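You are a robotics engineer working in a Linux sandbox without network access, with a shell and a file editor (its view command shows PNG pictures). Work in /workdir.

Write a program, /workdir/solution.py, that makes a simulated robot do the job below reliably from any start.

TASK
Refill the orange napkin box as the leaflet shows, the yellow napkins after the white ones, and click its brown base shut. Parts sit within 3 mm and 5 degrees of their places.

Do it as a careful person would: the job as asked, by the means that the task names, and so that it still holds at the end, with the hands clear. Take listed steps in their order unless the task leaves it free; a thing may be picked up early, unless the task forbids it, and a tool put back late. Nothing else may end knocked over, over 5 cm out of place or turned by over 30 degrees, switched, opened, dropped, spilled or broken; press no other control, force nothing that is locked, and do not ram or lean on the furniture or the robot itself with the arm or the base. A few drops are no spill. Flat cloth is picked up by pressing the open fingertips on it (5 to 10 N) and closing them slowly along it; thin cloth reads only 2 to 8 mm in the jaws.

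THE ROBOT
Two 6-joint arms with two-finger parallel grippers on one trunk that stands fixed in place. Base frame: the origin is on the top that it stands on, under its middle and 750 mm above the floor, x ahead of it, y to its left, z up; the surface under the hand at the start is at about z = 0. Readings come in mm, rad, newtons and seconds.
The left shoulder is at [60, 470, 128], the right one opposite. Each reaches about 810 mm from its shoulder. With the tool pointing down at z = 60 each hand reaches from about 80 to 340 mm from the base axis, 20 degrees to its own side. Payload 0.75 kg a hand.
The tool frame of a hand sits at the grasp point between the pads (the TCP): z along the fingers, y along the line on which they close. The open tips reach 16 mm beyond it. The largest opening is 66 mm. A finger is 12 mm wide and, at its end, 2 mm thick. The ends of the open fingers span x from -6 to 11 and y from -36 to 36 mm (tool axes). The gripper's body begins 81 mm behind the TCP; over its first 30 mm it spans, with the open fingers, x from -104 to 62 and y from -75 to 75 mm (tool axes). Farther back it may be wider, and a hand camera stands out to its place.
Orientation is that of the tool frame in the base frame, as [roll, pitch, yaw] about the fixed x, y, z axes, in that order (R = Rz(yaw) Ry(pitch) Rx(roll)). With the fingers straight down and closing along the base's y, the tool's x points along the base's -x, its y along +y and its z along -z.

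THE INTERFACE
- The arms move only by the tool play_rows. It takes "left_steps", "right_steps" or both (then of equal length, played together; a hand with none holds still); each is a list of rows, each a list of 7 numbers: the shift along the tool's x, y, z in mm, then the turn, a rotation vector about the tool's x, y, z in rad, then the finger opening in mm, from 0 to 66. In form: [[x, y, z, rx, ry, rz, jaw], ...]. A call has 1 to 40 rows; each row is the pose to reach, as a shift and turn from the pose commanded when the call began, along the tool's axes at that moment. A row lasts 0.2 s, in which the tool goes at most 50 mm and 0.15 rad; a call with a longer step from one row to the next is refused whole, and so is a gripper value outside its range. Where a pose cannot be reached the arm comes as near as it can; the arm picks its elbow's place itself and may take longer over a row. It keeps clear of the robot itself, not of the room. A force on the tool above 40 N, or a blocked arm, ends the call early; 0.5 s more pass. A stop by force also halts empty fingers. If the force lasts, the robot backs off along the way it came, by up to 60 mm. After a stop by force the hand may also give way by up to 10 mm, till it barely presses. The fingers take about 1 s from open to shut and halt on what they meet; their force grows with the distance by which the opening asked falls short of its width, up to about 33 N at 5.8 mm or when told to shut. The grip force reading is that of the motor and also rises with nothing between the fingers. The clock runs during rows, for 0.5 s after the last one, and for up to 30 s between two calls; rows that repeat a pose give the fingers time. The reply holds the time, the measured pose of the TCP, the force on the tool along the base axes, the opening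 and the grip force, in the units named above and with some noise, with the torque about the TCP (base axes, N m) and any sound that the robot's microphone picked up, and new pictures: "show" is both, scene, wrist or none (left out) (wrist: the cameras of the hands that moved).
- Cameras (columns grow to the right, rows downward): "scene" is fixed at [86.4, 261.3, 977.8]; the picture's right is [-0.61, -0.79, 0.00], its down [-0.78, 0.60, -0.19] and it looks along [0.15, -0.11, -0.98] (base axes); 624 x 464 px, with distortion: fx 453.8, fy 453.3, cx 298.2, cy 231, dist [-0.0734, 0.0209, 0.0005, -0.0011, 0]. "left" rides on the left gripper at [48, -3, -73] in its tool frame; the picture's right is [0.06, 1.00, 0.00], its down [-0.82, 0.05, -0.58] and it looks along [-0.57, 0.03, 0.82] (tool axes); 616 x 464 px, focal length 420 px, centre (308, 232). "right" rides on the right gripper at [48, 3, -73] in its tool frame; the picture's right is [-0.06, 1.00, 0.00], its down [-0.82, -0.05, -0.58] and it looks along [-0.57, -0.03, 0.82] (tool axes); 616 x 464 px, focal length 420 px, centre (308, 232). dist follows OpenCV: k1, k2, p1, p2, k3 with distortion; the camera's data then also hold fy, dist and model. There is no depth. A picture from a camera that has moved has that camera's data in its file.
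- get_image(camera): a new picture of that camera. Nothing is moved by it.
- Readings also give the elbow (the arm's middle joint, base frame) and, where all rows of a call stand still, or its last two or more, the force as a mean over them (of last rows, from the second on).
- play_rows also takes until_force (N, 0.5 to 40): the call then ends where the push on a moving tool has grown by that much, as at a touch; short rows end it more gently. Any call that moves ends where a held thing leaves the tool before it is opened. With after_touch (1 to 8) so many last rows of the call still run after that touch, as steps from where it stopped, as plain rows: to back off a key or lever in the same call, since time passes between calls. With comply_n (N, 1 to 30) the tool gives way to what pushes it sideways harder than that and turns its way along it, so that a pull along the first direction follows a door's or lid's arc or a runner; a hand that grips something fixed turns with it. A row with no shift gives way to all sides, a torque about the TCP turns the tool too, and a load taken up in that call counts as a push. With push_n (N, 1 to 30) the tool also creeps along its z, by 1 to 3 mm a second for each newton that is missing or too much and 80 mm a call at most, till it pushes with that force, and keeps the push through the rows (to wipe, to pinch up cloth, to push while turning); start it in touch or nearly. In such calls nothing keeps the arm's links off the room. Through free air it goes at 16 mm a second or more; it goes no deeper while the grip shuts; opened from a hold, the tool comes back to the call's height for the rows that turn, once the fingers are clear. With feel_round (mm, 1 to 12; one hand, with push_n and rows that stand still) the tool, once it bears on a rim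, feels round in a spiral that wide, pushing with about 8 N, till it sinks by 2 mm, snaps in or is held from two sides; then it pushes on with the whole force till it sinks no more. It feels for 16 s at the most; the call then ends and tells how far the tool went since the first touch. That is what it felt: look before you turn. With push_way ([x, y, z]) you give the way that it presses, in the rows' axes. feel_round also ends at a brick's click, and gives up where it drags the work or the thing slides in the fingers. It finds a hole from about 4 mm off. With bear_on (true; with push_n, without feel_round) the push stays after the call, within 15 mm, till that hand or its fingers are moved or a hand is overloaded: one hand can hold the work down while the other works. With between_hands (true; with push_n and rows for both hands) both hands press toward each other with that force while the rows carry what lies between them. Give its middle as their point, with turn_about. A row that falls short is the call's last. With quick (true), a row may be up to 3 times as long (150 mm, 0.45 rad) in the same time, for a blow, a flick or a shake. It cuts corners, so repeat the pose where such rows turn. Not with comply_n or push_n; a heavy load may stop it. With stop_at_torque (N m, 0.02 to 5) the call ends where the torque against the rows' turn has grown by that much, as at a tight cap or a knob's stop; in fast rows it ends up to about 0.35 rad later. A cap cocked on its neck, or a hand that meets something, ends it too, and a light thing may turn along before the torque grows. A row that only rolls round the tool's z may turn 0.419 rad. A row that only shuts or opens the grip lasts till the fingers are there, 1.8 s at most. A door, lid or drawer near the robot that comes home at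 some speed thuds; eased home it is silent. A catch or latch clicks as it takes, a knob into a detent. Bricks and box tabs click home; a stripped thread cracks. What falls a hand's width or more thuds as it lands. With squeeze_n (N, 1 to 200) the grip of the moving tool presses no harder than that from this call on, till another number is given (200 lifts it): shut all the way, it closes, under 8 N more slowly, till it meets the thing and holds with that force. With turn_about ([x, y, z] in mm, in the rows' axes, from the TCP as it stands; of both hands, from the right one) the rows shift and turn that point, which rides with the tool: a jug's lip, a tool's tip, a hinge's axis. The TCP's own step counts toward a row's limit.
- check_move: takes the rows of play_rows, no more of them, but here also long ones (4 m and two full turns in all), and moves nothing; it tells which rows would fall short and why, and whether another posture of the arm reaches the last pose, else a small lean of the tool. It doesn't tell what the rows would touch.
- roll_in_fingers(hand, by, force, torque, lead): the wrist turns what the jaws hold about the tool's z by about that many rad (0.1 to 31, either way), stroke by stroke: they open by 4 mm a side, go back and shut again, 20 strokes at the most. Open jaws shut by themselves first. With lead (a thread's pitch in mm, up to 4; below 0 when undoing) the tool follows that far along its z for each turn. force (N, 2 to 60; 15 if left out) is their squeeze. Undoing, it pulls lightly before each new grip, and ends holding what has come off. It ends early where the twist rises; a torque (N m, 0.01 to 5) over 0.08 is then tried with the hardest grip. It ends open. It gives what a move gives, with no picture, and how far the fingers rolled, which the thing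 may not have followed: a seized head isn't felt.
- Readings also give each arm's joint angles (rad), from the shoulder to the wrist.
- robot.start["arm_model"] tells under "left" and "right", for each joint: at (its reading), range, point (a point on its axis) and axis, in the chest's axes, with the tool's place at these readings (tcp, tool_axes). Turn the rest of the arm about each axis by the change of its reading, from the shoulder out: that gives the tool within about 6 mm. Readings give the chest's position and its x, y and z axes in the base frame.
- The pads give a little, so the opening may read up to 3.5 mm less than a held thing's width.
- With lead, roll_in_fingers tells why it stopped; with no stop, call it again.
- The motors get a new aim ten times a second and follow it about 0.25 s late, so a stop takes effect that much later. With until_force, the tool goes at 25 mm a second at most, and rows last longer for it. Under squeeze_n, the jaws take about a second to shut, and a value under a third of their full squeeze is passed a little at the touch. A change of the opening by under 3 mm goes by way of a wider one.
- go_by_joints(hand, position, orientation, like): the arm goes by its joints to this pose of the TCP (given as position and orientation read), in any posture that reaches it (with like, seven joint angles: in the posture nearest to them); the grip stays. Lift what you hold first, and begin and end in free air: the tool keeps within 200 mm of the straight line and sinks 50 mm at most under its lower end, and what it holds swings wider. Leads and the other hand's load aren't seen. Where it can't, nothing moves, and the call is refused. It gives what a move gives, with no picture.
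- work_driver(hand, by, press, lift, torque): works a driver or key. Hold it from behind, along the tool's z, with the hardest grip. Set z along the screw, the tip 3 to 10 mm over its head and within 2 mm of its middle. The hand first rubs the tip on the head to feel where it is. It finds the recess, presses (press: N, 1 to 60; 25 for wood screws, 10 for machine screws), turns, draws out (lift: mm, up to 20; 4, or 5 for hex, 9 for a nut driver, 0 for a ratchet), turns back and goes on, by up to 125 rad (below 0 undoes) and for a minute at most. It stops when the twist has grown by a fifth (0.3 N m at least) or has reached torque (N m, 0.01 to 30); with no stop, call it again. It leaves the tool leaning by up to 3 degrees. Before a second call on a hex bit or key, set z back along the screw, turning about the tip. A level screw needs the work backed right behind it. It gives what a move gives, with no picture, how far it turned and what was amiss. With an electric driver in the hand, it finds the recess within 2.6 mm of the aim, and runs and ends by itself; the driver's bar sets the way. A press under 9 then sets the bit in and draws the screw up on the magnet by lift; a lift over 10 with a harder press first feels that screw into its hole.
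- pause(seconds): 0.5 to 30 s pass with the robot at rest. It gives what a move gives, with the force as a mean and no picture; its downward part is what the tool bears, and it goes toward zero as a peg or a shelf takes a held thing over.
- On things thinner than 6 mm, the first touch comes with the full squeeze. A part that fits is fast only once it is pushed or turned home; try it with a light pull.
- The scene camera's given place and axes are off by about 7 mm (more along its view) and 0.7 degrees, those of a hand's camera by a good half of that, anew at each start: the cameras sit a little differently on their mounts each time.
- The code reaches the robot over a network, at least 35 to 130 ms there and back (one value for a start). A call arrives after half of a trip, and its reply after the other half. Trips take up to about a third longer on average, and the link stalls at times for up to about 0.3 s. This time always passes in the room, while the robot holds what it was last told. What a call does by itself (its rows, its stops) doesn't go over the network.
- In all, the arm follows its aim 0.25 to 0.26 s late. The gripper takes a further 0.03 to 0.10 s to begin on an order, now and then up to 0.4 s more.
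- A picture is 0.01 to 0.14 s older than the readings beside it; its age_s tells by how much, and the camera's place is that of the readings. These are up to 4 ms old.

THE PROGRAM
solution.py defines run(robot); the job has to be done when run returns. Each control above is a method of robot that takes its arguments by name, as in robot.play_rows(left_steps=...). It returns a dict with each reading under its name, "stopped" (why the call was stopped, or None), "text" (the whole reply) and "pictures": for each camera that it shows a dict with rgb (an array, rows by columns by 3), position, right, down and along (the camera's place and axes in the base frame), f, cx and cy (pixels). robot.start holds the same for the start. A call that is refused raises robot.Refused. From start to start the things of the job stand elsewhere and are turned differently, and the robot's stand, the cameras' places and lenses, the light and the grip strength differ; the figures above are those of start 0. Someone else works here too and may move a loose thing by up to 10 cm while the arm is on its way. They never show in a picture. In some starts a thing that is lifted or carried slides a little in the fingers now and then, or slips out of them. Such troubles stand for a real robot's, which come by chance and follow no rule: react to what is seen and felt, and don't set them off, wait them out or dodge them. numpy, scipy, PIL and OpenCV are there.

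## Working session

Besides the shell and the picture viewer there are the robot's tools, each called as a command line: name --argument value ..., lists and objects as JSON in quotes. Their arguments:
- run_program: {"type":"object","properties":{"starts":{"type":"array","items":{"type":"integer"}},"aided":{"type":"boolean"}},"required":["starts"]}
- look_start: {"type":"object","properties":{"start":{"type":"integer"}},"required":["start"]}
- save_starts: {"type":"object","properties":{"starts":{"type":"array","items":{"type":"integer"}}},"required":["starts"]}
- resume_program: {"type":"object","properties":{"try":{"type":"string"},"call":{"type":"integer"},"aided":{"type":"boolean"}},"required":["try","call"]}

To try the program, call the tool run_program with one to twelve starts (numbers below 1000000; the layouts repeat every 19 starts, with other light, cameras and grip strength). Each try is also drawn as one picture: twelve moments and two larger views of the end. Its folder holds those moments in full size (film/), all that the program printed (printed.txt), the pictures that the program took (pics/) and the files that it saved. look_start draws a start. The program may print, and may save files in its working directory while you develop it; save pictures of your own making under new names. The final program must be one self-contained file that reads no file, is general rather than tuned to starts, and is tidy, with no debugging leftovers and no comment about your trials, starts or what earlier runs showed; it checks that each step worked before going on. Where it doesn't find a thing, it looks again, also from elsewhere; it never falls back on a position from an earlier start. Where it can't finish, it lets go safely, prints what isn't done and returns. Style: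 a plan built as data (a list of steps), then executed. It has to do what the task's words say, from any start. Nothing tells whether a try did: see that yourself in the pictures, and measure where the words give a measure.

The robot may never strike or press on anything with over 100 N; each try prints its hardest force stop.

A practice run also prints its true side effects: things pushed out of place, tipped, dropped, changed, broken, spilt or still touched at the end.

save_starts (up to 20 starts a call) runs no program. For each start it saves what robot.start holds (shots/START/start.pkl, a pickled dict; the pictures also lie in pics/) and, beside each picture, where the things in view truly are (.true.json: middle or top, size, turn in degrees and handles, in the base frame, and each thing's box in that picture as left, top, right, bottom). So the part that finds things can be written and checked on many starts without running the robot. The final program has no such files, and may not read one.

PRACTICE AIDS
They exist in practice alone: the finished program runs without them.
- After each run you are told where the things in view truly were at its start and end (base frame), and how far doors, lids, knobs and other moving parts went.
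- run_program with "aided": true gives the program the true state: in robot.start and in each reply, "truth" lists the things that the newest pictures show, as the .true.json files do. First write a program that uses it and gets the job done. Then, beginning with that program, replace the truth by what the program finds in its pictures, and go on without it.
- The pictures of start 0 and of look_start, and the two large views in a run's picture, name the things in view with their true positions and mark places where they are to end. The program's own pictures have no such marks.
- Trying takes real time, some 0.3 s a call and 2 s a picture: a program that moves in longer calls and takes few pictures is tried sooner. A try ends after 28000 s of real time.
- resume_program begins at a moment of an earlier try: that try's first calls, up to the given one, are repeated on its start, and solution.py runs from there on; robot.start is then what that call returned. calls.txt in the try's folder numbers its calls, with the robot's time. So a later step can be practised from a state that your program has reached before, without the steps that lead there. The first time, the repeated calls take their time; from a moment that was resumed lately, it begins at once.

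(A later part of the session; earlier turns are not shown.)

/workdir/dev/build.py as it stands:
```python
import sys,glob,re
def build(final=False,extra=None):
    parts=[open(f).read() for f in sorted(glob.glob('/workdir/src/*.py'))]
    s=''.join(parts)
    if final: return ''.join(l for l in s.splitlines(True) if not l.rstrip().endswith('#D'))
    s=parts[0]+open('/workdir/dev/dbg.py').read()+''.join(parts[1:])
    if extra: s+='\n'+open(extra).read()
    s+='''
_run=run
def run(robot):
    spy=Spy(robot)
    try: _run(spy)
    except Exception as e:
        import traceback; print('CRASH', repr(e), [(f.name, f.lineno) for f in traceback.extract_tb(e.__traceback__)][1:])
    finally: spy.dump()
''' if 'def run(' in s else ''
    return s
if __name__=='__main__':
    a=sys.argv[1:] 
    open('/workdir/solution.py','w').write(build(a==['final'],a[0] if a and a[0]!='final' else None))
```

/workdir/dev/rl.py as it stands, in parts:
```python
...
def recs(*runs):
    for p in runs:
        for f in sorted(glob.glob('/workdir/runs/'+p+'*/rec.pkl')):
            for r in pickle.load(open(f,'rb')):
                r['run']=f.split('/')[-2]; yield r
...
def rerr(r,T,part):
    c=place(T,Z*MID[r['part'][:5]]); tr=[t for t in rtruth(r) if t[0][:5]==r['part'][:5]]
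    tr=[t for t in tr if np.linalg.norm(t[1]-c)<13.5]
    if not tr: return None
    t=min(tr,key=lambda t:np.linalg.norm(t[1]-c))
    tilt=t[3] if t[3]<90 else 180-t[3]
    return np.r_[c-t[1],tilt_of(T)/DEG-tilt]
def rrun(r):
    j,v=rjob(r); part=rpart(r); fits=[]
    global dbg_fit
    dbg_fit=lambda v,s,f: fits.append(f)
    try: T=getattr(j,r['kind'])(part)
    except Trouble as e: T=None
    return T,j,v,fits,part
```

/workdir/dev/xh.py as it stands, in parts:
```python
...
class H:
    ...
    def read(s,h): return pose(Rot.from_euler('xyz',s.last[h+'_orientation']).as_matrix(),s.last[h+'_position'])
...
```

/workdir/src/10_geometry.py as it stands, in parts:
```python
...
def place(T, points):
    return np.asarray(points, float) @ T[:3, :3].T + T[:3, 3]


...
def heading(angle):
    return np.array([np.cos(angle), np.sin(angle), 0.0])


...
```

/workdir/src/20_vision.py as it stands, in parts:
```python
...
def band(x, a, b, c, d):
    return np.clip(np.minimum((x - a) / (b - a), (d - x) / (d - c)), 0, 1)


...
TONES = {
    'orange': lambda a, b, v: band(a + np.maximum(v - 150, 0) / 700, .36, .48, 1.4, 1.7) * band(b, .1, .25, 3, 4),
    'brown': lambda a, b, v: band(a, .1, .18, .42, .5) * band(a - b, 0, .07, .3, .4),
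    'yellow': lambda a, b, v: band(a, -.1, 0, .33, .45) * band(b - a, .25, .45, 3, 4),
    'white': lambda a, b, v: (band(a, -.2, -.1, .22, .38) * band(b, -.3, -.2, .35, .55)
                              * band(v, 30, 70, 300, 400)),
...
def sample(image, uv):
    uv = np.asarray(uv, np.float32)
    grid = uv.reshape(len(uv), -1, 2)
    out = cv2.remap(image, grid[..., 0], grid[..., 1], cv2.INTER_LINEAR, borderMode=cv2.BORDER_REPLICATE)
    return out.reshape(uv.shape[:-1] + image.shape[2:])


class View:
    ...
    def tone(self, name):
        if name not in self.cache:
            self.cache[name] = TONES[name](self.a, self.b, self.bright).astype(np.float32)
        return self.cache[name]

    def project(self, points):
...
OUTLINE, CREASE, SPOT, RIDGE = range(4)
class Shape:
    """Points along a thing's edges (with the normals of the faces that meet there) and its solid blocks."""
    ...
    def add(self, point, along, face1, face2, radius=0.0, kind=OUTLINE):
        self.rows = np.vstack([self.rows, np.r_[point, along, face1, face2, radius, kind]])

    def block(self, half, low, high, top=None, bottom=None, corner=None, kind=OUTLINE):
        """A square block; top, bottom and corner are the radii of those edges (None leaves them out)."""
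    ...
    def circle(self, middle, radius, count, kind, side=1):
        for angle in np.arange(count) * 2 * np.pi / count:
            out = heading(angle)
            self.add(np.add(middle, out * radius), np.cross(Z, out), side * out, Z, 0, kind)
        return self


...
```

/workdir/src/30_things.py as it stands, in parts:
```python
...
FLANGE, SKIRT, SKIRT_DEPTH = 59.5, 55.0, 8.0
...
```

```bash
cd /workdir && cat dev/sum.sh dev/sl.sh; ls runs/018_start33; cat runs/018_start33/printed.txt; grep -n "STEP\|TROUBLE" runs/018_start33/dbg.txt; awk '/STEP set the brown/{f=1} f' runs/018_start33/dbg.txt | cut -c1-220 | head -130
```

```text
#!/bin/bash
# sum.sh RUN [pattern]: compact log
grep -E "${2:-STEP|TROUBLE|MEASURE|TEXT|width|choose|rest miss|press|sight}" /workdir/runs/$1*/dbg.txt | sed -e 's/\[ */[/g' -e 's/  */ /g' -e 's/box moved.*//' | cut -c1-${3:-170}
#!/bin/bash
sed -e 's/\[ */[/g' -e 's/  */ /g' /workdir/runs/$1*/dbg.txt | awk -F'[][]' -v a=$2 -v b=$3 '$2>=a && $2<=b' | grep -v -E "${4:-route|truth}" | cut -c1-${5:-150}
calls.txt
dbg.txt
film
film.png
fit_001_c000.jpg
fit_002_c000.jpg
fit_003_c000.jpg
fit_004_c000.jpg
fit_005_c005.jpg
fit_006_c008.jpg
fit_007_c011.jpg
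fit_008_c016.jpg
fit_009_c019.jpg
fit_010_c028.jpg
fit_011_c030.jpg
fit_012_c032.jpg
fit_013_c037.jpg
fit_014_c048.jpg
fit_015_c055.jpg
fit_016_c059.jpg
fit_017_c063.jpg
fit_018_c066.jpg
fit_019_c075.jpg
fit_020_c077.jpg
fit_021_c079.jpg
fit_022_c084.jpg
fit_023_c095.jpg
fit_024_c102.jpg
fit_025_c106.jpg
fit_026_c110.jpg
fit_027_c113.jpg
fit_028_c121.jpg
fit_029_c123.jpg
fit_030_c125.jpg
fit_031_c130.jpg
fit_032_c135.jpg
fit_033_c139.jpg
fit_034_c142.jpg
fit_035_c150.jpg
fit_036_c152.jpg
fit_037_c154.jpg
fit_038_c158.jpg
fit_039_c169.jpg
fit_040_c173.jpg
fit_041_c176.jpg
fit_042_c179.jpg
fit_043_c187.jpg
fit_044_c189.jpg
fit_045_c191.jpg
fit_046_c193.jpg
fit_047_c195.jpg
fit_048_c197.jpg
fit_049_c203.jpg
fit_050_c215.jpg
fit_051_c223.jpg
fit_052_c231.jpg
fit_053_c239.jpg
fit_054_c246.jpg
fit_055_c251.jpg
fit_056_c254.jpg
fit_057_c257.jpg
fit_058_c260.jpg
fit_059_c267.jpg
fit_060_c272.jpg
fit_061_c275.jpg
fit_062_c278.jpg
fit_063_c281.jpg
fit_064_c288.jpg
fit_065_c293.jpg
fit_066_c296.jpg
fit_067_c299.jpg
fit_068_c302.jpg
log.pkl
pics
printed.txt
solution.py
click the base shut: the base did not snap in
click the base shut: the box is no longer where it was
click the base shut: the box is no longer where it was
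click the base shut: the box is no longer where it was
Not done: click the base shut; move the hands clear
3:[0] STEP find the orange box and the refill board
17:[8] STEP lay the first white wad in the box
77:[55] STEP lay the second white wad in the box
139:[102] STEP lay the yellow wad in the box
176:[130] STEP lay the lifter plate on the wads
229:[169] STEP set the brown base on the box
322:[231] STEP click the base shut
337:[239] TROUBLE the base did not snap in
367:[257] STEP click the base shut
373:[260] TROUBLE the box is no longer where it was
403:[278] STEP click the base shut
409:[281] TROUBLE the box is no longer where it was
439:[299] STEP click the base shut
445:[302] TROUBLE the box is no longer where it was
[169] STEP set the brown base on the box
[170] go left 0.0 [54. -8. 99. -3. 91.  4.]
[170]   route 0.0 1
[171]   swing left [54. -8. 99. -2. 91.  4.] [-3.9 -1.3  3.2  2.   1.9 -0.9] 337.8
[172]   settled left [-0.  -0.2 -0.5] [0.1 0.1 0. ]
[173] sight left 0.88 159.0 [0.6 0.6 0.8] [-0.3  0.1 -0.1]
[173] choose 1.76 [  95.    9.  131.  -92.   67. -124.] [  75.   20.  110. -126.   35. -119.] side -23.13
[173] go right 0.02 [  36.   30.   51.    7.  102. -101.]
[173]   route 0.0 1
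[174]   swing right [  36.   30.   51.    7.  102. -101.] [-2.3 -6.   6.9  1.5 -4.   1.9] 343.0
[175]   settled right [ 0.6 -0.1 -0.6] [-0.1 -0.2  0. ]
[176] sight right 0.86 170.0 [-0.1 -0.7 -0.7] [-0.1  0.3 -0.1]
[176]   route 0.0 1
[177]   swing left [  95.    7.  130.  -90.   67. -128.] [-1.6 -1.7 -3.4  6.2  1.2  0.6] 348.3
[178]   settled left [ 0.4 -0.1 -0.9] [ 0.2 -0.   0.1]
[179] base 0.8 151.2 [  0.7 -11.6   7.9] [-0.8 -0.4  0. ]
[180]   settled left [ 0.5  0.1 -0.7] [ 0.1  0.  -0.1]
[181]   moved left [ 0.1  1.3 -1.3] [ 0.3 -0.   0.1]
[182] width 11.4
[183]   moved left [-0.1  0.8 -1.7] [-0.   0.1  0.1]
[183]   route 0.0 1
[185]   swing left [  75.   19.  111. -127.   36. -118.] [ 1.1 -4.5  4.1 -7.4  5.5  4.5] 364.1
[186]   settled left [-1.  -0.4  1.9] [-0.2 -0.2  0. ]
[187]   watch 0.89 63.95 [ 0.4  0.2 -0. ] [0. 0. 0.] | 0.53 91.93 [ 1.4  1.3 -0.9] [-0.4 -0.7 -1.2]
[188]   settled left [-0.4 -0.2  0.8] [ 0.1 -0.2 -0.3]
[189]   watch 1.0 57.8 [-0.  -0.1  0. ] [0. 0. 0.] | 0.54 93.38 [ 0.3  0.3 -0.8] [-0.   0.3  0.4]
[189] steer miss [-0.1 -0.1  0.2] [0.  0.1 0.1]
[190]   moved left [0.8 0.9 0.1] [-0.   0.   0.3]
[191]   watch 0.73 52.85 [-0.1  0.1  0. ] [-0.   0.   0.1] | 0.56 95.85 [-0.1 -0.5  0.7] [ 0.1 -0.4 -0.6]
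[191] hook [0.6 0.8 0.8] [ 0.2 -0.3 -0.4]
[192]   moved left [ 0.3 -0.6  2.4] [-0.4  0.   0. ]
[193]   watch 0.79 66.27 [ 1.3  1.6 -0. ] [0.  0.  1.5] | 0.56 95.75 [ 0.1  0.7 -1.1] [-0.1  0.4  0.5]
[193] hook [-0.2 -1.8  1.4] [-0.6  0.2 -0.9]
[194]   moved left [ 0.6 -0.7  0.7] [-0.1  0.2  0. ]
[195]   watch 0.61 47.74 [ 0.6  0.7 -0. ] [-0.   0.   0.6] | 0.61 105.16 [ 0.7 -1.7  0.4] [ 0.5 -0.   0.1]
[195] hook [ 1.8 -2.7  1. ] [ 0.3  0.2 -0.5]
[196]   moved left [-0.5 -0.4  0.4] [ 0.   0.  -0.3]
[197]   watch 0.75 60.89 [ 0.4  0.5 -0. ] [-0.   0.   0.5] | 0.54 92.15 [-0.8 -0.2  0.5] [-0.3 -0.6 -0.7]
[197] hook [-1.3 -2.   0.9] [-0.  -0.6 -1.5]
[199]   moved left [ 0.6 -1.   1.7] [-0.3  0.1  0.1]
[200]   moved left [ 0.2 -0.8  1.2] [-0.2  0.   0.2]
[201]   moved left [ 0.1 -0.6  1.4] [-0.3  0.1  0.2]
[202]   moved left [-0.5 -0.8  2. ] [-0.4  0.3 -0.1]
[203] MEASURE 0.96 0.73 130.52 [ 0.3 -2.7  8.4] [ 0.8  3.2 -0.7] box moved [ 0.1 -0.3 -0.2] [ 0.1  0.2 -0.1]
[203]    truth white napkin wad rel [-2. -2.  9.] yaw 0.0 tilt 180 box [342.0, -69.0, 30.0] 70.0
[203]    truth white napkin wad rel [-3.  0. 23.] yaw 0.0 tilt 180 box [342.0, -69.0, 30.0] 70.0
[203]    truth yellow napkin wad rel [ 1. -1. 37.] yaw 0.0 tilt 180 box [342.0, -69.0, 30.0] 70.0
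[203]    truth lifter plate rel [-1.  1. 51.] yaw -1.0 tilt 0 box [342.0, -69.0, 30.0] 70.0
[203]    truth brown snap base rel [-2.  1. 63.] yaw 0.0 tilt 4 box [342.0, -69.0, 30.0] 70.0
[203] go left 0.0 [ 15. -32. 113.  -2. 100.  17.]
[203]   route 3.89 1
[205]   swing left [ 15. -32. 113.  -2. 100.  17.] [-0.4 -4.7  0.7  1.9 -0.3 -9.4] 397.6
[206]   settled left [-0.4 -0.9  0.5] [-0.1  0.  -0.2]
[207]   moved right [ 0.6  0.5 -1.9] [-0.2  0.2  0.1]
[208]   settled right [ 0.3 -0.   3.5] [ 0.3 -0.1  0.2]
[209]   settled right [-0.   0.5 -0.6] [-0.  -0.1 -0.2]
[210]   moved right [-0.8 -0.8  0.9] [ 0.1  0.  -0.2]
[211]   moved right [ 0.8 -1.  -0.3] [-0.3  0.1 -0. ]
[212]   moved right [0.8 1.5 0.1] [0.1 0.1 0. ]
[213]   moved right [ 0.1 -0.7 -1.6] [-0.1  0.   0.2]
[214]   settled right [-1.4 -1.4  9. ] [ 0.7 -0.7 -0.1]
[215] MEASURE 0.95 0.65 116.21 [ 2.2 -4.9 10.7] [ 1.4  1.9 -1.1] box moved [3.2 7.6 0.7] [0.  0.1 0.4]
[215]    truth white napkin wad rel [-2. -1.  9.] yaw 0.0 tilt 180 box [345.0, -62.0, 30.0] 70.0
[215]    truth white napkin wad rel [-3.  0. 23.] yaw 1.0 tilt 180 box [345.0, -62.0, 30.0] 70.0
[215]    truth yellow napkin wad rel [ 1. -1. 37.] yaw 0.0 tilt 180 box [345.0, -62.0, 30.0] 70.0
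[215]    truth lifter plate rel [ 0.  1. 51.] yaw 0.0 tilt 0 box [345.0, -62.0, 30.0] 70.0
[215]    truth brown snap base rel [-2.  2. 63.] yaw 0.0 tilt 4 box [345.0, -62.0, 30.0] 70.0
[216]   moved right [-0.3  0.5 -5.2] [-0.3  0.3 -0. ]
[217]   settled right [ 0.3  1.3 -0.6] [-0.1  0.1  0.1]
[218]   moved right [1.3 0.4 0.6] [-0.   0.   0.1]
[219]   moved right [-0.4 -2.1 -0.6] [-0.2  0.2  0. ]
[220]   moved right [ 0.5 -0.7 -3.3] [-0.2  0.2 -0.1]
[221]   moved right [-0.7 -1.1 -3.6] [-0.3  0.3  0. ]
[222]   settled right [-0.  -0.9  5.9] [ 0.6 -0.7 -0. ]
[223] MEASURE 0.88 0.59 88.98 [-2.3  0.3  4.7] [-0.2  3.8  0.1] box moved [ 2.3  6.3 -0.5] [ 0.2 -0.  -0.3]
[223]    truth white napkin wad rel [-2. -2.  9.] yaw 0.0 tilt 180 box [347.0, -55.0, 30.0] 70.0
[223]    truth white napkin wad rel [-3. -1. 23.] yaw 0.0 tilt 180 box [347.0, -55.0, 30.0] 70.0
[223]    truth yellow napkin wad rel [ 1. -2. 37.] yaw 0.0 tilt 180 box [347.0, -55.0, 30.0] 70.0
[223]    truth lifter plate rel [ 0.  0. 51.] yaw 0.0 tilt 0 box [347.0, -55.0, 30.0] 70.0
[223]    truth brown snap base rel [-2.  1. 63.] yaw 0.0 tilt 4 box [347.0, -55.0, 30.0] 70.0
[224]   moved right [-0.5 -1.  -4.1] [-0.5  0.2 -0.1]
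[225]   settled right [ 0.1  1.2 -1. ] [ 0.1  0.2 -0.2]
[226]   moved right [-0.3 -1.9 -0.2] [-0.1  0.  -0. ]
[227]   moved right [-1.  -0.   0.1] [-0.2  0.1  0.1]
[228]   moved right [ 0.2 -0.2 -3. ] [-0.4  0.2  0.1]
[229]   moved right [-0.2 -0.7 -5.4] [-0.8  0.4  0.1]
[230]   settled right [-1.1 -1.8  4.8] [ 0.3 -0.4 -0.1]
[231] MEASURE 0.87 0.66 119.2 [ 0.3 -0.2  1.9] [-0.1 -0.5 -0.1] box moved [ 0.8 -0.  -0.4] [ 0.  -0.1 -0.5]
[231]    truth white napkin wad rel [-2. -2.  9.] yaw 0.0 tilt 180 box [348.0, -55.0, 30.0] 69.0
[231]    truth white napkin wad rel [-3. -1. 23.] yaw 1.0 tilt 180 box [348.0, -55.0, 30.0] 69.0
[231]    truth yellow napkin wad rel [ 1. -2. 37.] yaw 0.0 tilt 180 box [348.0, -55.0, 30.0] 69.0
[231]    truth lifter plate rel [-1.  0. 51.] yaw 0.0 tilt 0 box [348.0, -55.0, 30.0] 69.0
[231]    truth brown snap base rel [ 1. -1. 60.] yaw 0.0 tilt 0 box [348.0, -55.0, 30.0] 69.0
[231] STEP click the base shut
[232]   moved right [-0.   1.2 -2.8] [-0.3  0.1  0.1]
[233]   settled right [-0.5 -0.5 -0.7] [-0.   0.1  0.1]
[234]   moved right [0.8 0.7 3.4] [ 0.1 -0.1 -0. ]
[235]   press 16 [0.4, 0.7, 14.7] [0.6 0.4 0.9] [ 0. -0.  0.]
[236]    TEXT ['heard: snap']
[236]   press 23 [-1.1, -0.3, 18.1] [ 0.1  0.1 -0. ] [-0.1  0.1 -0. ]
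[237]   moved right [ 0.6  0.2 -8.9] [-0.9  0.6  0.1]
[238]   settled right [ 0.7 -0.2 -0.5] [-0.3 -0.  -0.1]
[239] MEASURE 0.89 0.68 129.71 [ 3.9 -4.3  6.9] [ 0.8 -2.2 -1.1] box moved [ 0.1 -0.1 -0.8] [ 0.1 -0.3 -0.1]
[239]    truth white napkin wad rel [-2. -2.  9.] yaw 0.0 tilt 180 box [348.0, -56.0, 30.0] 69.0
[239]    truth white napkin wad rel [-3.  0. 23.] yaw 1.0 tilt 180 box [348.0, -56.0, 30.0] 69.0
[239]    truth yellow napkin wad rel [ 1. -1. 37.] yaw 0.0 tilt 180 box [348.0, -56.0, 30.0] 69.0
[239]    truth lifter plate rel [-1.  1. 51.] yaw 0.0 tilt 0 box [348.0, -56.0, 30.0] 69.0
[239]    truth brown snap base rel [ 0.  0. 58.] yaw 1.0 tilt 0 box [348.0, -56.0, 30.0] 69.0
[239] TROUBLE the base did not snap in
[240]   swing right [  37.   30.   48.    7.  103. -100.] [-3.7 -7.  10.5  1.6 -2.8 -3. ] 482.0
[241]   swing left [ 15. -32. 113.  -2. 100.  17.] [-1.7 -0.9 -0.5  2.9  0.5 -1.3] 482.9
[241] go left 0.0 [ 15. -32. 113.  -2. 100.  17.]
[241]   route 0.0 1
[242]   swing left [ 15. -32. 113.  -2. 100.  17.] [-2.3 -0.6 -3.2  3.1  3.4 -7.3] 483.8
[243]   settled left [ 0.2 -0.2  0. ] [-0.2 -0.1 -0.3]
[243] go right 0.0 [ 46.  11.  83.   0.  89. -41.]
[243]   route 0.0 1
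[244]   swing right [ 46.  12.  82.   0.  89. -41.] [ 0.4 14.  -6.2  0.3  1.7 -0.9] 487.7
[245]   settled right [-0.  -0.4 -2.1] [-0.   0.3 -0.1]
[246] sight right 0.27 39.01 [ -37.1 -102.4  -23.1] [-1.   2.9 90.2]
[246] go right 0.0 [ 12. -31. 113.   0. 101.  10.]
[246]   route 0.0 1
[247]   swing right [ 12. -31. 112.   0. 101.  10.] [ 0.3 -1.4 -7.5 -1.   4.1 -4.9] 492.4
[248]   settled right [ 0.3 -0.5  1.9] [-0.1 -0.4  0.2]
[248] go left 0.0 [ 15. -32. 113.  -2. 100.  17.]
[248]   route 0.0 1
[249]   swing left [ 15. -32. 113.  -2. 100.  17.] [-2.7 -1.5  1.4  0.6 -1.6 -5.8] 495.5
[250]   settled left [-0.6  0.4  0.8] [-0.   0.  -0.2]
[251] go right 0.0 [56.  9. 86.  0. 88. -2.]
[251]   route 0.0 1
```

```bash
cd /workdir && cat dev/fs.py | head -40; cat dev/show.py; cat dev/ev.py; cat dev/rec.py
```

```text
import sys,glob
from PIL import Image,ImageDraw
# fs.py run cols scale n1 n2 ... : sheet of fit pictures (rotated), n = fit number; 'pNNN_cam' = raw picture
run,cols,scale=sys.argv[1],int(sys.argv[2]),float(sys.argv[3]); d=glob.glob('/workdir/runs/'+run+'*')[0]
fs=[]
crop=None
for n in sys.argv[4:]:
    if n.startswith('crop='): crop=[float(x) for x in n[5:].split(',')]; continue
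    fs+=sorted(glob.glob(d+'/pics/'+n[1:]+'*.png')) if n[0]=='p' else sorted(glob.glob(d+'/fit_*_c%03d.jpg'%int(n[1:]))) if n[0]=='c' else glob.glob(d+'/fit_%03d_*.jpg'%int(n))
ims=[]
for f in fs:
    a=Image.open(f).convert('RGB')
    if a.size[0] in(616,1232): a=a.rotate(180)
    if crop and 'scene' not in f: a=a.crop([int(c*s) for c,s in zip(crop,a.size*2)]); w,h=616*(crop[2]-crop[0]),464*(crop[3]-crop[1])
    else: w,h=616,464
    a=a.resize((int(w*scale),int(h*scale)),Image.LANCZOS); ImageDraw.Draw(a).text((3,3),f.split('/')[-1],fill=(0,255,0)); ims.append(a)
w,h=ims[0].size
im=Image.new('RGB',(w*min(cols,len(ims)),h*((len(ims)+cols-1)//cols)))
for i,a in enumerate(ims): im.paste(a.resize((w,h)),(w*(i%cols),h*(i//cols)))
im.save('/workdir/v/a.png')
exec(open('/workdir/dev/rl.py').read())
import os
want=[a.split(':') for a in sys.argv[2:]]
ims=[]
for run,call in want:
    for r in recs(run):
        if r['call']==int(call):
            T,j,v,fits,part=rrun(r)
            ims.append(crop(v,fits[:1]+fits[1:][int(os.environ.get("K",-1)):][:1],place(r["box"],T[:3,3] if T is not None else Z*62),half=int(os.environ.get("HALF",115)),scale=int(os.environ.get("SC",3)))); ims[-1]=(255*(ims[-1]/255)**.7).astype(np.uint8)
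grid(ims,int(sys.argv[1]),size=1600)
exec(open('/workdir/dev/rl.py').read())
kind,name,runs=sys.argv[1],sys.argv[2],sys.argv[3].split(',')
verbose='-v' in sys.argv
E=[]; prev=None
for r in recs(*runs):
    if r['kind']==kind and name in r['part']:
        if kind=='watch' and prev and prev[0]==(r['run'],r['part'],r['floor']) and r['call']-prev[1]<12: r['held']=prev[2]
        T,j,v,fits,part=rrun(r); prev=(r['run'],r['part'],r['floor']),r['call'],j.held
        e=None if T is None else rerr(r,T,part)
        if e is not None: E.append(e)
        if verbose or e is None or np.abs(e[:2]).max()>2: print(r['run'],r['call'],'err',e,'share',[round(float(f.share),2) for f in fits],[int(f.count) for f in fits], None if T is None else T[:3,3])
E=np.array(E); np.set_printoptions(precision=2); print(len(E),'mean',E.mean(0),'sd',E.std(0),'max',np.abs(E).max(0))
# rec.py RUNDIR... : replay runs, record each watch/measure/sight with its picture and truth -> rec.pkl in the run's folder
import sys,glob,pickle,os,copy
for d in [d for p in sys.argv[1:] for d in sorted(glob.glob('/workdir/runs/'+p+'*'))]:
    if os.path.exists(d+'/rec.pkl'): continue
    start,log=pickle.load(open(d+'/log.pkl','rb'))
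    class Stop(BaseException): pass
    class Replay:
        class Refused(Exception): pass
        def __init__(s): s.start=start; s.i=0
        def __getattr__(s,name):
            def g(**k):
                if s.i>=len(log): raise Stop
                if log[s.i][0]!=name: raise s.Refused('replayed')
                s.i+=1; return log[s.i-1][2]
            return g
    g={'__name__':'sol'}; exec(compile(open(d+'/solution.py').read(),'sol','exec'),g); g['_DBG']['on']=False
    R=Replay(); out=[]
    def wrap(name):
        f=getattr(g['Job'],name)
        def w(job,part):
            r=log[R.i][2]
            rec=dict(kind=name,call=R.i+1,part=part.name,floor=part.floor,pic=r['pictures']['right'],truth=r.get('truth'),cam=job.right.tool@job.right.mount,grey=job.right.grey,mask=job.right.mask,box=job.box,grip=job.grip,held=job.held,tool=job.left.tool,width=job.left.width,got=None)
            out.append(rec); rec['got']=f(job,part); rec['box2']=job.box; return rec['got']
        setattr(g['Job'],name,w)
    wrap('watch'); wrap('measure')
    v0=g['Arm'].view
    def view(arm):
        v=v0(arm); f=sys._getframe(1)
        if f.f_code.co_name=='peek': f=f.f_back
        n,L=f.f_code.co_name,f.f_locals
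        if n in('watch','measure'): out[-1]['cam']=v.pose.copy()
        if n in('find','pick','sight'):
            job=L['self'] if n=='sight' else L['job']; r=log[R.i-1][2]
            out.append(dict(kind=n,call=R.i,part=L['shape'].tone if n=='sight' else L['self'].name,floor=getattr(L['self'],'floor',0),pic=r['pictures'][arm.hand],truth=r.get('truth'),cam=v.pose.copy(),grey=arm.grey,mask=arm.mask,board=job.room.board,source=L.get('source',L.get('T')),box=job.box))
        return v
    g['Arm'].view=view
    try: g['_run'](R)
    except Stop: pass
    pickle.dump(out,open(d+'/rec.pkl','wb')); print(d,len(out))
```

```bash
cd /workdir && python3 dev/fs.py 018_start33 3 0.8 c203 c215 c231 c239 c246 c260
```

```text
(no output)
```

View /workdir/v/a.png

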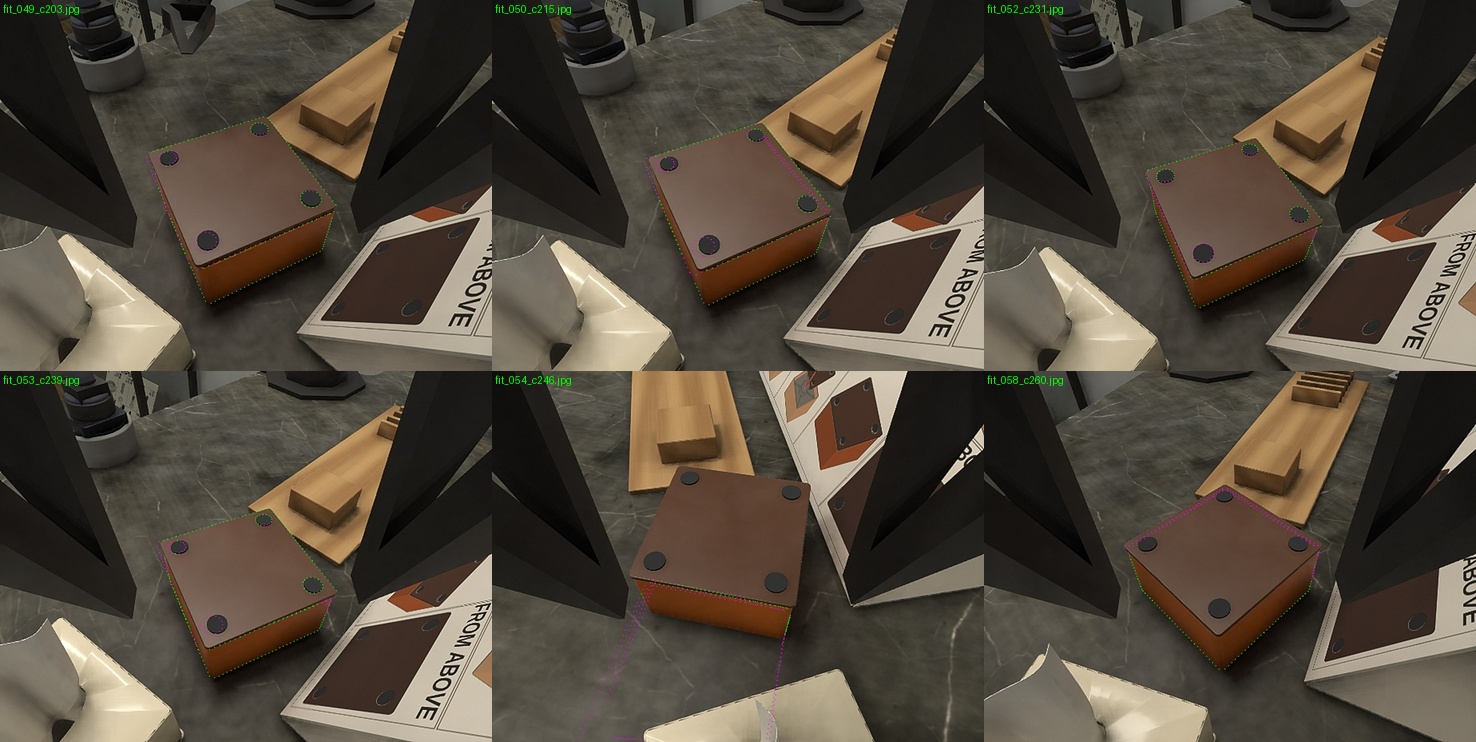

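```bash
cd /workdir && cat dev/rl.py; python3 dev/rec.py 018
```

```text
exec(open('/workdir/dev/lib.py').read())
def recs(*runs):
    for p in runs:
        for f in sorted(glob.glob('/workdir/runs/'+p+'*/rec.pkl')):
            for r in pickle.load(open(f,'rb')):
                r['run']=f.split('/')[-2]; yield r
def rview(r):
    v=View(r['pic'],r['grey']); v.pose=r['cam']; v.mask=r['mask']; return v
def rtruth(r):
    T=r['truth'] or []
    b=[t for t in T if t['name']=='orange napkin box']
    if not b: return []
    b=b[0]; out=[]
    yaw=b['yaw']*DEG; yaw+=np.round((yaw_of(r['box'])-yaw)/(np.pi/2))*np.pi/2
    B=level(*b['centre'][:2],b['centre'][2]-30,yaw)
    for t in T:
        if 'centre' in t and any(n in t['name'] for n in ('wad','lifter','brown')):
            d=place(inv(B),t['centre'])
            if np.hypot(*d[:2])<120: out.append((t['name'],d,(t['yaw']-b['yaw']+45)%90-45,t.get('tilt')))
    return out
def crop(v,fits,at,half=130,scale=3):
    im=dbg_draw(v,fits,scale); c=(v.project(at[None])[0]*scale).astype(int); h=half*scale
    im=np.pad(im,((h,h),(h,h),(0,0))); return im[c[1]:c[1]+2*h,c[0]:c[0]+2*h][::-1,::-1].copy()
import types
def rpart(r):
    n=r['part']
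    if 'wad' in n: return Wad(n.split()[0],int(round((r['floor']-FLOOR)/WAD_THICK)))
    return Lifter() if 'lifter' in n else Base()
def rjob(r):
    j=object.__new__(Job); v=rview(r)
    j.right=types.SimpleNamespace(view=lambda:v); j.left=types.SimpleNamespace(tool=r['tool'],jaw=0,width=r['width'])
    j.box,j.grip,j.held=r['box'],r['grip'],r['held']; j.watched=r.get('watched',0)
    return j,v
MID={'white':7,'yello':7,'lifte':7.15,'brown':-0.7}
def rerr(r,T,part):
    c=place(T,Z*MID[r['part'][:5]]); tr=[t for t in rtruth(r) if t[0][:5]==r['part'][:5]]
    tr=[t for t in tr if np.linalg.norm(t[1]-c)<13.5]
    if not tr: return None
    t=min(tr,key=lambda t:np.linalg.norm(t[1]-c))
    tilt=t[3] if t[3]<90 else 180-t[3]
    return np.r_[c-t[1],tilt_of(T)/DEG-tilt]
def rrun(r):
    j,v=rjob(r); part=rpart(r); fits=[]
    global dbg_fit
    dbg_fit=lambda v,s,f: fits.append(f)
    try: T=getattr(j,r['kind'])(part)
    except Trouble as e: T=None
    return T,j,v,fits,part
The box is refilled and its base is shut.
/workdir/runs/018_start16 50
The box is refilled and its base is shut.
/workdir/runs/018_start17 52
The box is refilled and its base is shut.
/workdir/runs/018_start18 47
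The box is refilled and its base is shut.
/workdir/runs/018_start20 56
click the base shut: the base did not snap in
click the base shut: the box is no longer where it was
click the base shut: the box is no longer where it was
click the base shut: the box is no longer where it was
Not done: click the base shut; move the hands clear
/workdir/runs/018_start33 61
The box is refilled and its base is shut.
/workdir/runs/018_start34 49
```

```bash
cd /workdir && cat dev/lib.py | head -40; python3 dev/ev.py measure base 013,014,015,016,017,018 2>&1 | tail -30; SC=4 HALF=130 python3 dev/show.py 2 018_start33:239 018_start33:215
```

```text
import sys; sys.path.insert(0,'/workdir/dev')
from build import build
exec(compile(build(),'sol','exec')); _DBG['on']=False
import pickle,json,glob
from PIL import Image
def rect(v,T,z,x0,x1,y0,y1,k=10,plane='xy'):
    a,b=np.meshgrid(np.arange(x0,x1,1/k),np.arange(y1,y0,-1/k))
    P=np.stack([a,b,a*0+z],-1) if plane=='xy' else np.stack([a*0+z,a,b],-1) if plane=='yz' else np.stack([a,a*0+z,b],-1)
    uv=v.project(place(T,P)).astype(np.float32)
    im=cv2.remap(v.raw,uv[...,0],uv[...,1],cv2.INTER_CUBIC); im=(255*np.clip(im/np.percentile(im,99),0,1)**.8).astype(np.uint8)
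    for x in range(int(np.ceil(x0/5))*5,int(x1),5):
        for y in range(int(np.ceil(y0/5))*5,int(y1),5): cv2.circle(im,(int((x-x0)*k),int((y1-y)*k)),1,(0,255,255),-1)
    for x in range(int(np.ceil(x0/10))*10,int(x1),10): cv2.putText(im,str(x),(int((x-x0)*k),12),0,.4,(0,255,0))
    for y in range(int(np.ceil(y0/10))*10,int(y1),10): cv2.putText(im,str(y),(0,int((y1-y)*k)),0,.4,(0,255,0))
    return im
def tpose(t,z): return level(*t['centre'][:2],z,t['yaw']*DEG)
def grid(ims,cols,out='v/a.png',size=None):
    h=max(i.shape[0] for i in ims); w=max(i.shape[1] for i in ims); G=np.zeros((h*((len(ims)+cols-1)//cols),w*cols,3),np.uint8)
    for k,i in enumerate(ims): G[k//cols*h:k//cols*h+i.shape[0],k%cols*w:k%cols*w+i.shape[1]]=i
    im=Image.fromarray(G)
    if size: im.thumbnail((size,size),Image.LANCZOS)
    im.save(out)
018_start33 203 err [ 2.4 -3.   4.7 -0.7] share [0.66, 0.73, 0.72] [51, 130, 130] [ 0.3 -2.7 68.4]
018_start33 215 err [ 4.7 -6.1  7.  -1.6] share [0.44, 0.65, 0.65] [46, 116, 117] [ 2.2 -4.9 70.7]
018_start33 239 err [ 3.9 -4.3  8.2  2.3] share [0.81, 0.68, 0.69] [65, 129, 132] [ 3.9 -4.3 66.9]
44 mean [-0.13 -0.39  1.09  0.53] sd [1.13 1.21 1.73 0.6 ] max [4.72 6.11 8.2  2.33]
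```

View /workdir/v/a.png

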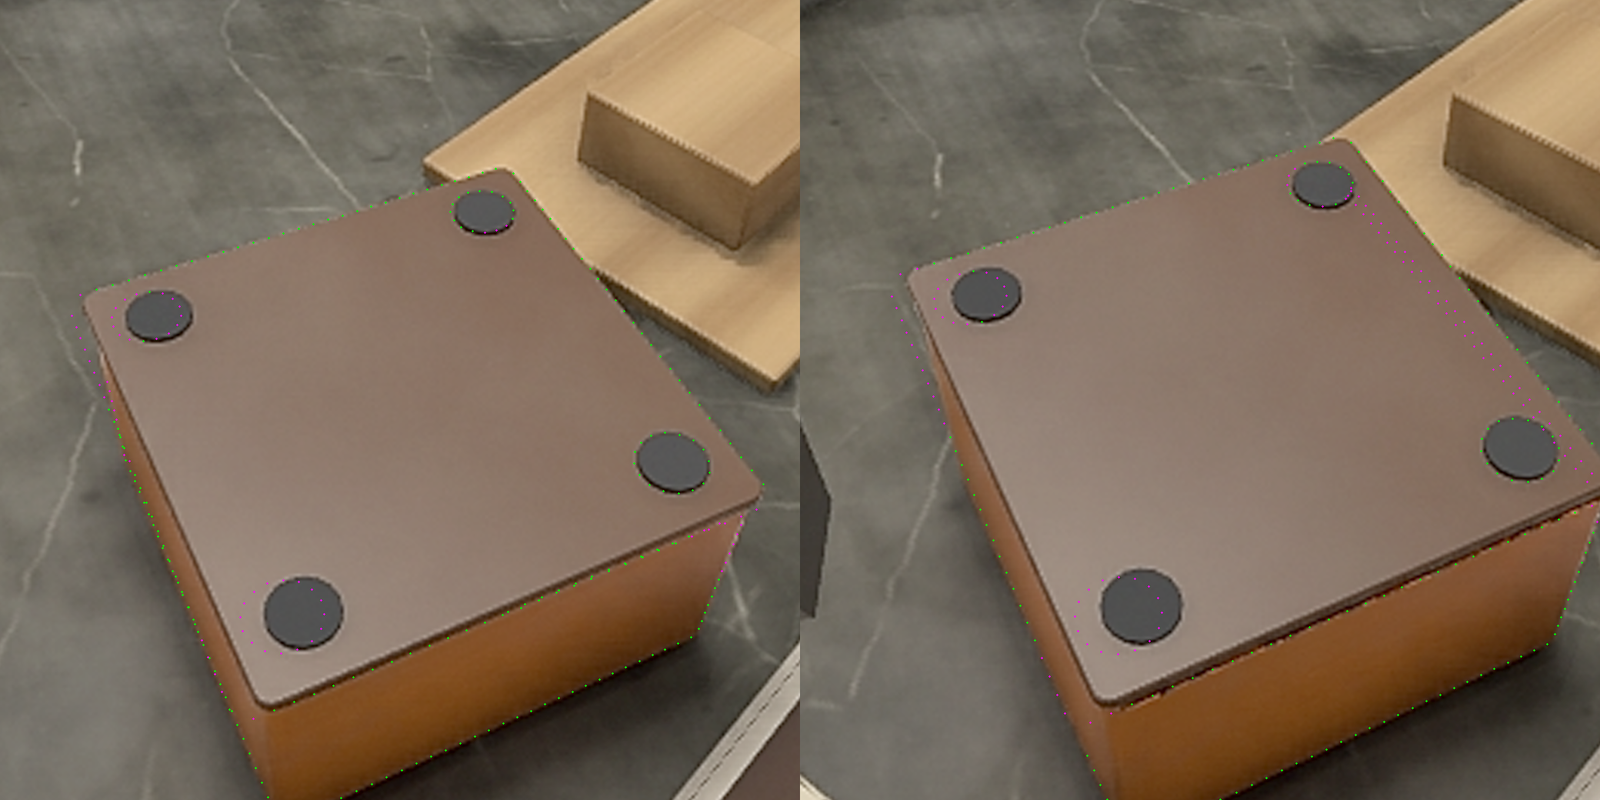

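```bash
cd /workdir && cat > /tmp/e1.py <<'E'
exec(open('/workdir/dev/rl.py').read())
R=[r for r in recs('014','015','016','017','018') if r['kind']=='measure' and 'base' in r['part']]
def mk(n,crease,r=8):
    S=Shape('brown')
    if crease: S.block(FLANGE,0,3.5,top=.7,kind=CREASE).block(FLANGE,0,3.5,bottom=.7); S.solids.pop()
    else: S.block(FLANGE,0,3.5,top=.7,bottom=.7)
    S.block(SKIRT,-SKIRT_DEPTH,0,bottom=.4)
    for foot in range(4): S.circle(heading((foot+.5)*np.pi/2)*62.3+Z*5,r,n,SPOT)
    return S
for n,c in ((16,0),(32,0),(48,0),(16,1),(32,1),(48,1)):
    BASE=mk(n,c); E=[]; S=[]
    for r in R:
        T,j,v,fits,part=rrun(r); e=None if T is None else rerr(r,T,part)
        if e is None: print('none',r['run'],r['call']); continue
        E.append(e); S.append(max(f.share for f in fits[1:]))
    E=np.array(E); np.set_printoptions(precision=2); print(n,c,len(E),'mean',E.mean(0),'sd',E.std(0),'max',np.abs(E).max(0),'share',np.mean(S).round(2),np.min(S).round(2))
E
python3 /tmp/e1.py
```

```text
16 0 42 mean [-0.09 -0.42  1.14  0.53] sd [1.14 1.23 1.75 0.62] max [4.72 6.11 8.2  2.33] share 0.86 0.63
32 0 42 mean [-0.22 -0.26  0.9   0.45] sd [0.75 0.8  1.13 0.5 ] max [2.97 4.03 4.64 1.39] share 0.83 0.6
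48 0 42 mean [-0.29 -0.18  0.76  0.45] sd [0.55 0.54 0.93 0.43] max [2.24 2.8  4.42 1.38] share 0.82 0.59
none 018_start33 215
none 018_start33 223
16 1 40 mean [-0.35 -0.3   0.98  0.67] sd [1.   0.96 1.6  0.59] max [4.04 4.71 8.63 2.58] share 0.85 0.63
none 018_start33 215
none 018_start33 223
32 1 40 mean [-0.35 -0.29  0.98  0.66] sd [0.99 0.92 1.59 0.58] max [4.17 4.55 8.66 2.55] share 0.81 0.6
none 018_start33 215
none 018_start33 223
48 1 40 mean [-0.44 -0.17  0.81  0.61] sd [0.65 0.59 1.01 0.49] max [2.51 3.06 4.77 1.57] share 0.79 0.58
```

```bash
cd /workdir && cat > /tmp/e2.py <<'E'
exec(open('/workdir/dev/rl.py').read())
R=[r for r in recs('014','015','016','017','018') if r['kind']=='measure' and 'base' in r['part']]
seen=set()
np.set_printoptions(precision=2,suppress=True)
for r in R[::-1]:
    if r['run'] in seen: continue
    seen.add(r['run'])
    T,j,v,fits,part=rrun(r)
    g=np.array([[x,y,63.5] for x in range(-30,31,10) for y in range(-55,56,10)]+[[y,x,63.5] for x in range(-30,31,10) for y in range(-55,56,10)])
    uv=v.project(place(j.box,g))[None]
    a,b,br,t=[sample(m,uv).ravel() for m in (v.a,v.b,v.bright,v.tone('brown'))]
    f=np.array([heading((k+.5)*np.pi/2)*62.3+Z*65 for k in range(4)]); uv=v.project(place(j.box,f))[None]
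    fa,fb,fv=[sample(m,uv).ravel() for m in (v.a,v.b,v.bright)]
    print(r['run'][:11],'a',np.percentile(a,[2,50,98]),'a-b',np.percentile(a-b,[2,50,98]),'v',np.percentile(br,[2,98]).round(),'t',np.percentile(t,[5,50]),'feet',fa.mean().round(2),fb.mean().round(2),fv.mean().round())
E
python3 /tmp/e2.py
```

```text
018_start34 a [0.24 0.28 0.32] a-b [0.14 0.16 0.19] v [ 92. 109.] t [1. 1.] feet -0.04 -0.11 73.0
018_start33 a [0.12 0.17 0.23] a-b [0.11 0.13 0.16] v [103. 122.] t [0.29 0.93] feet -0.05 -0.13 54.0
018_start20 a [0.25 0.29 0.32] a-b [0.12 0.14 0.16] v [ 99. 111.] t [1. 1.] feet -0.03 -0.09 66.0
018_start18 a [0.12 0.17 0.24] a-b [0.12 0.14 0.17] v [102. 115.] t [0.39 0.93] feet -0.06 -0.14 64.0
018_start17 a [0.22 0.26 0.29] a-b [0.13 0.16 0.18] v [ 84. 102.] t [1. 1.] feet -0.07 -0.13 55.0
018_start16 a [0.22 0.28 0.31] a-b [0.1  0.13 0.15] v [83. 93.] t [1. 1.] feet -0.03 -0.08 59.0
017_start7 a [0.25 0.29 0.33] a-b [0.15 0.18 0.21] v [74. 86.] t [1. 1.] feet -0.03 -0.13 55.0
017_start15 a [0.24 0.28 0.31] a-b [0.1  0.12 0.14] v [ 89. 103.] t [1. 1.] feet -0.04 -0.08 62.0
017_start14 a [0.12 0.18 0.24] a-b [0.1  0.13 0.15] v [ 94. 110.] t [0.31 0.99] feet -0.05 -0.12 55.0
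017_start13 a [0.26 0.3  0.33] a-b [0.14 0.17 0.2 ] v [80. 93.] t [1. 1.] feet -0.03 -0.12 59.0
017_start12 a [0.23 0.27 0.3 ] a-b [0.12 0.16 0.19] v [75. 86.] t [1. 1.] feet -0.06 -0.13 53.0
016_start9 a [0.22 0.27 0.31] a-b [0.13 0.15 0.18] v [100. 124.] t [1. 1.] feet -0.04 -0.11 67.0
016_start8 a [0.25 0.29 0.32] a-b [0.14 0.17 0.19] v [82. 97.] t [1. 1.] feet -0.03 -0.12 60.0
016_start4 a [0.22 0.28 0.31] a-b [0.11 0.13 0.15] v [123. 147.] t [1. 1.] feet -0.02 -0.08 85.0
016_start11 a [0.23 0.29 0.32] a-b [0.1  0.13 0.16] v [118. 141.] t [1. 1.] feet -0.03 -0.08 73.0
016_start0 a [0.11 0.17 0.23] a-b [0.13 0.16 0.18] v [126. 151.] t [0.23 0.83] feet -0.04 -0.15 67.0
014_start10 a [0.26 0.29 0.32] a-b [0.12 0.14 0.16] v [84. 98.] t [1. 1.] feet -0.02 -0.09 62.0
```

```bash
cd /workdir && cat > /tmp/e1.py <<'E'
exec(open('/workdir/dev/rl.py').read())
R=[r for r in recs('014','015','016','017','018') if r['kind'] in('measure','watch') and 'base' in r['part']]
def mk(n,crease,r=8):
    S=Shape('brown')
    S.block(FLANGE,0,3.5,top=.7,bottom=.7)
    S.block(SKIRT,-SKIRT_DEPTH,0,bottom=.4)
    for foot in range(4): S.circle(heading((foot+.5)*np.pi/2)*62.3+Z*5,r,n,SPOT)
    return S
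np.set_printoptions(precision=2)
for n,lo,d in ((16,(.1,.18),(0,.07)),(32,(.05,.11),(0,.07)),(32,(.05,.11),(.03,.09)),(48,(.05,.11),(.03,.09))):
  TONES['brown']=lambda a,b,v: band(a,*lo,.42,.5)*band(a-b,*d,.3,.4)
  BASE=mk(n,0)
  for kind in ('measure','watch'):
    E=[]; S=[]
    for r in R:
        if r['kind']!=kind: continue
        T,j,v,fits,part=rrun(r); e=None if T is None else rerr(r,T,part)
        if e is None: print('none',r['run'],r['call']); continue
        E.append(e); S.append(max(f.share for f in fits[1:]))
    E=np.array(E); print(n,lo,d,kind,len(E),'mean',E.mean(0),'sd',E.std(0),'max',np.abs(E).max(0),'share',np.mean(S).round(2),np.min(S).round(2))
E
python3 /tmp/e1.py
```

```text
16 (0.1, 0.18) (0, 0.07) measure 42 mean [-0.09 -0.42  1.14  0.53] sd [1.14 1.23 1.75 0.62] max [4.72 6.11 8.2  2.33] share 0.86 0.63
16 (0.1, 0.18) (0, 0.07) watch 106 mean [-0.79  0.1  -0.19 -0.17] sd [0.88 0.64 0.95 0.49] max [2.52 2.53 3.56 1.65] share 0.71 0.44
32 (0.05, 0.11) (0, 0.07) measure 42 mean [-0.41 -0.07  0.65  0.47] sd [0.36 0.26 0.63 0.33] max [1.42 1.21 2.49 1.1 ] share 0.86 0.77
32 (0.05, 0.11) (0, 0.07) watch 106 mean [-0.68  0.14 -0.31 -0.06] sd [0.69 0.55 0.8  0.41] max [2.14 1.7  1.69 1.02] share 0.85 0.67
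32 (0.05, 0.11) (0.03, 0.09) measure 42 mean [-0.41 -0.07  0.65  0.47] sd [0.36 0.26 0.64 0.33] max [1.42 1.22 2.51 1.1 ] share 0.87 0.77
32 (0.05, 0.11) (0.03, 0.09) watch 106 mean [-0.68  0.14 -0.31 -0.06] sd [0.69 0.55 0.8  0.41] max [2.14 1.7  1.69 1.02] share 0.85 0.67
48 (0.05, 0.11) (0.03, 0.09) measure 42 mean [-0.4  -0.07  0.61  0.44] sd [0.37 0.26 0.62 0.32] max [1.47 1.2  2.48 1.04] share 0.86 0.78
48 (0.05, 0.11) (0.03, 0.09) watch 106 mean [-0.65  0.14 -0.31 -0.06] sd [0.69 0.55 0.8  0.4 ] max [2.13 1.68 1.67 1.01] share 0.87 0.68
```

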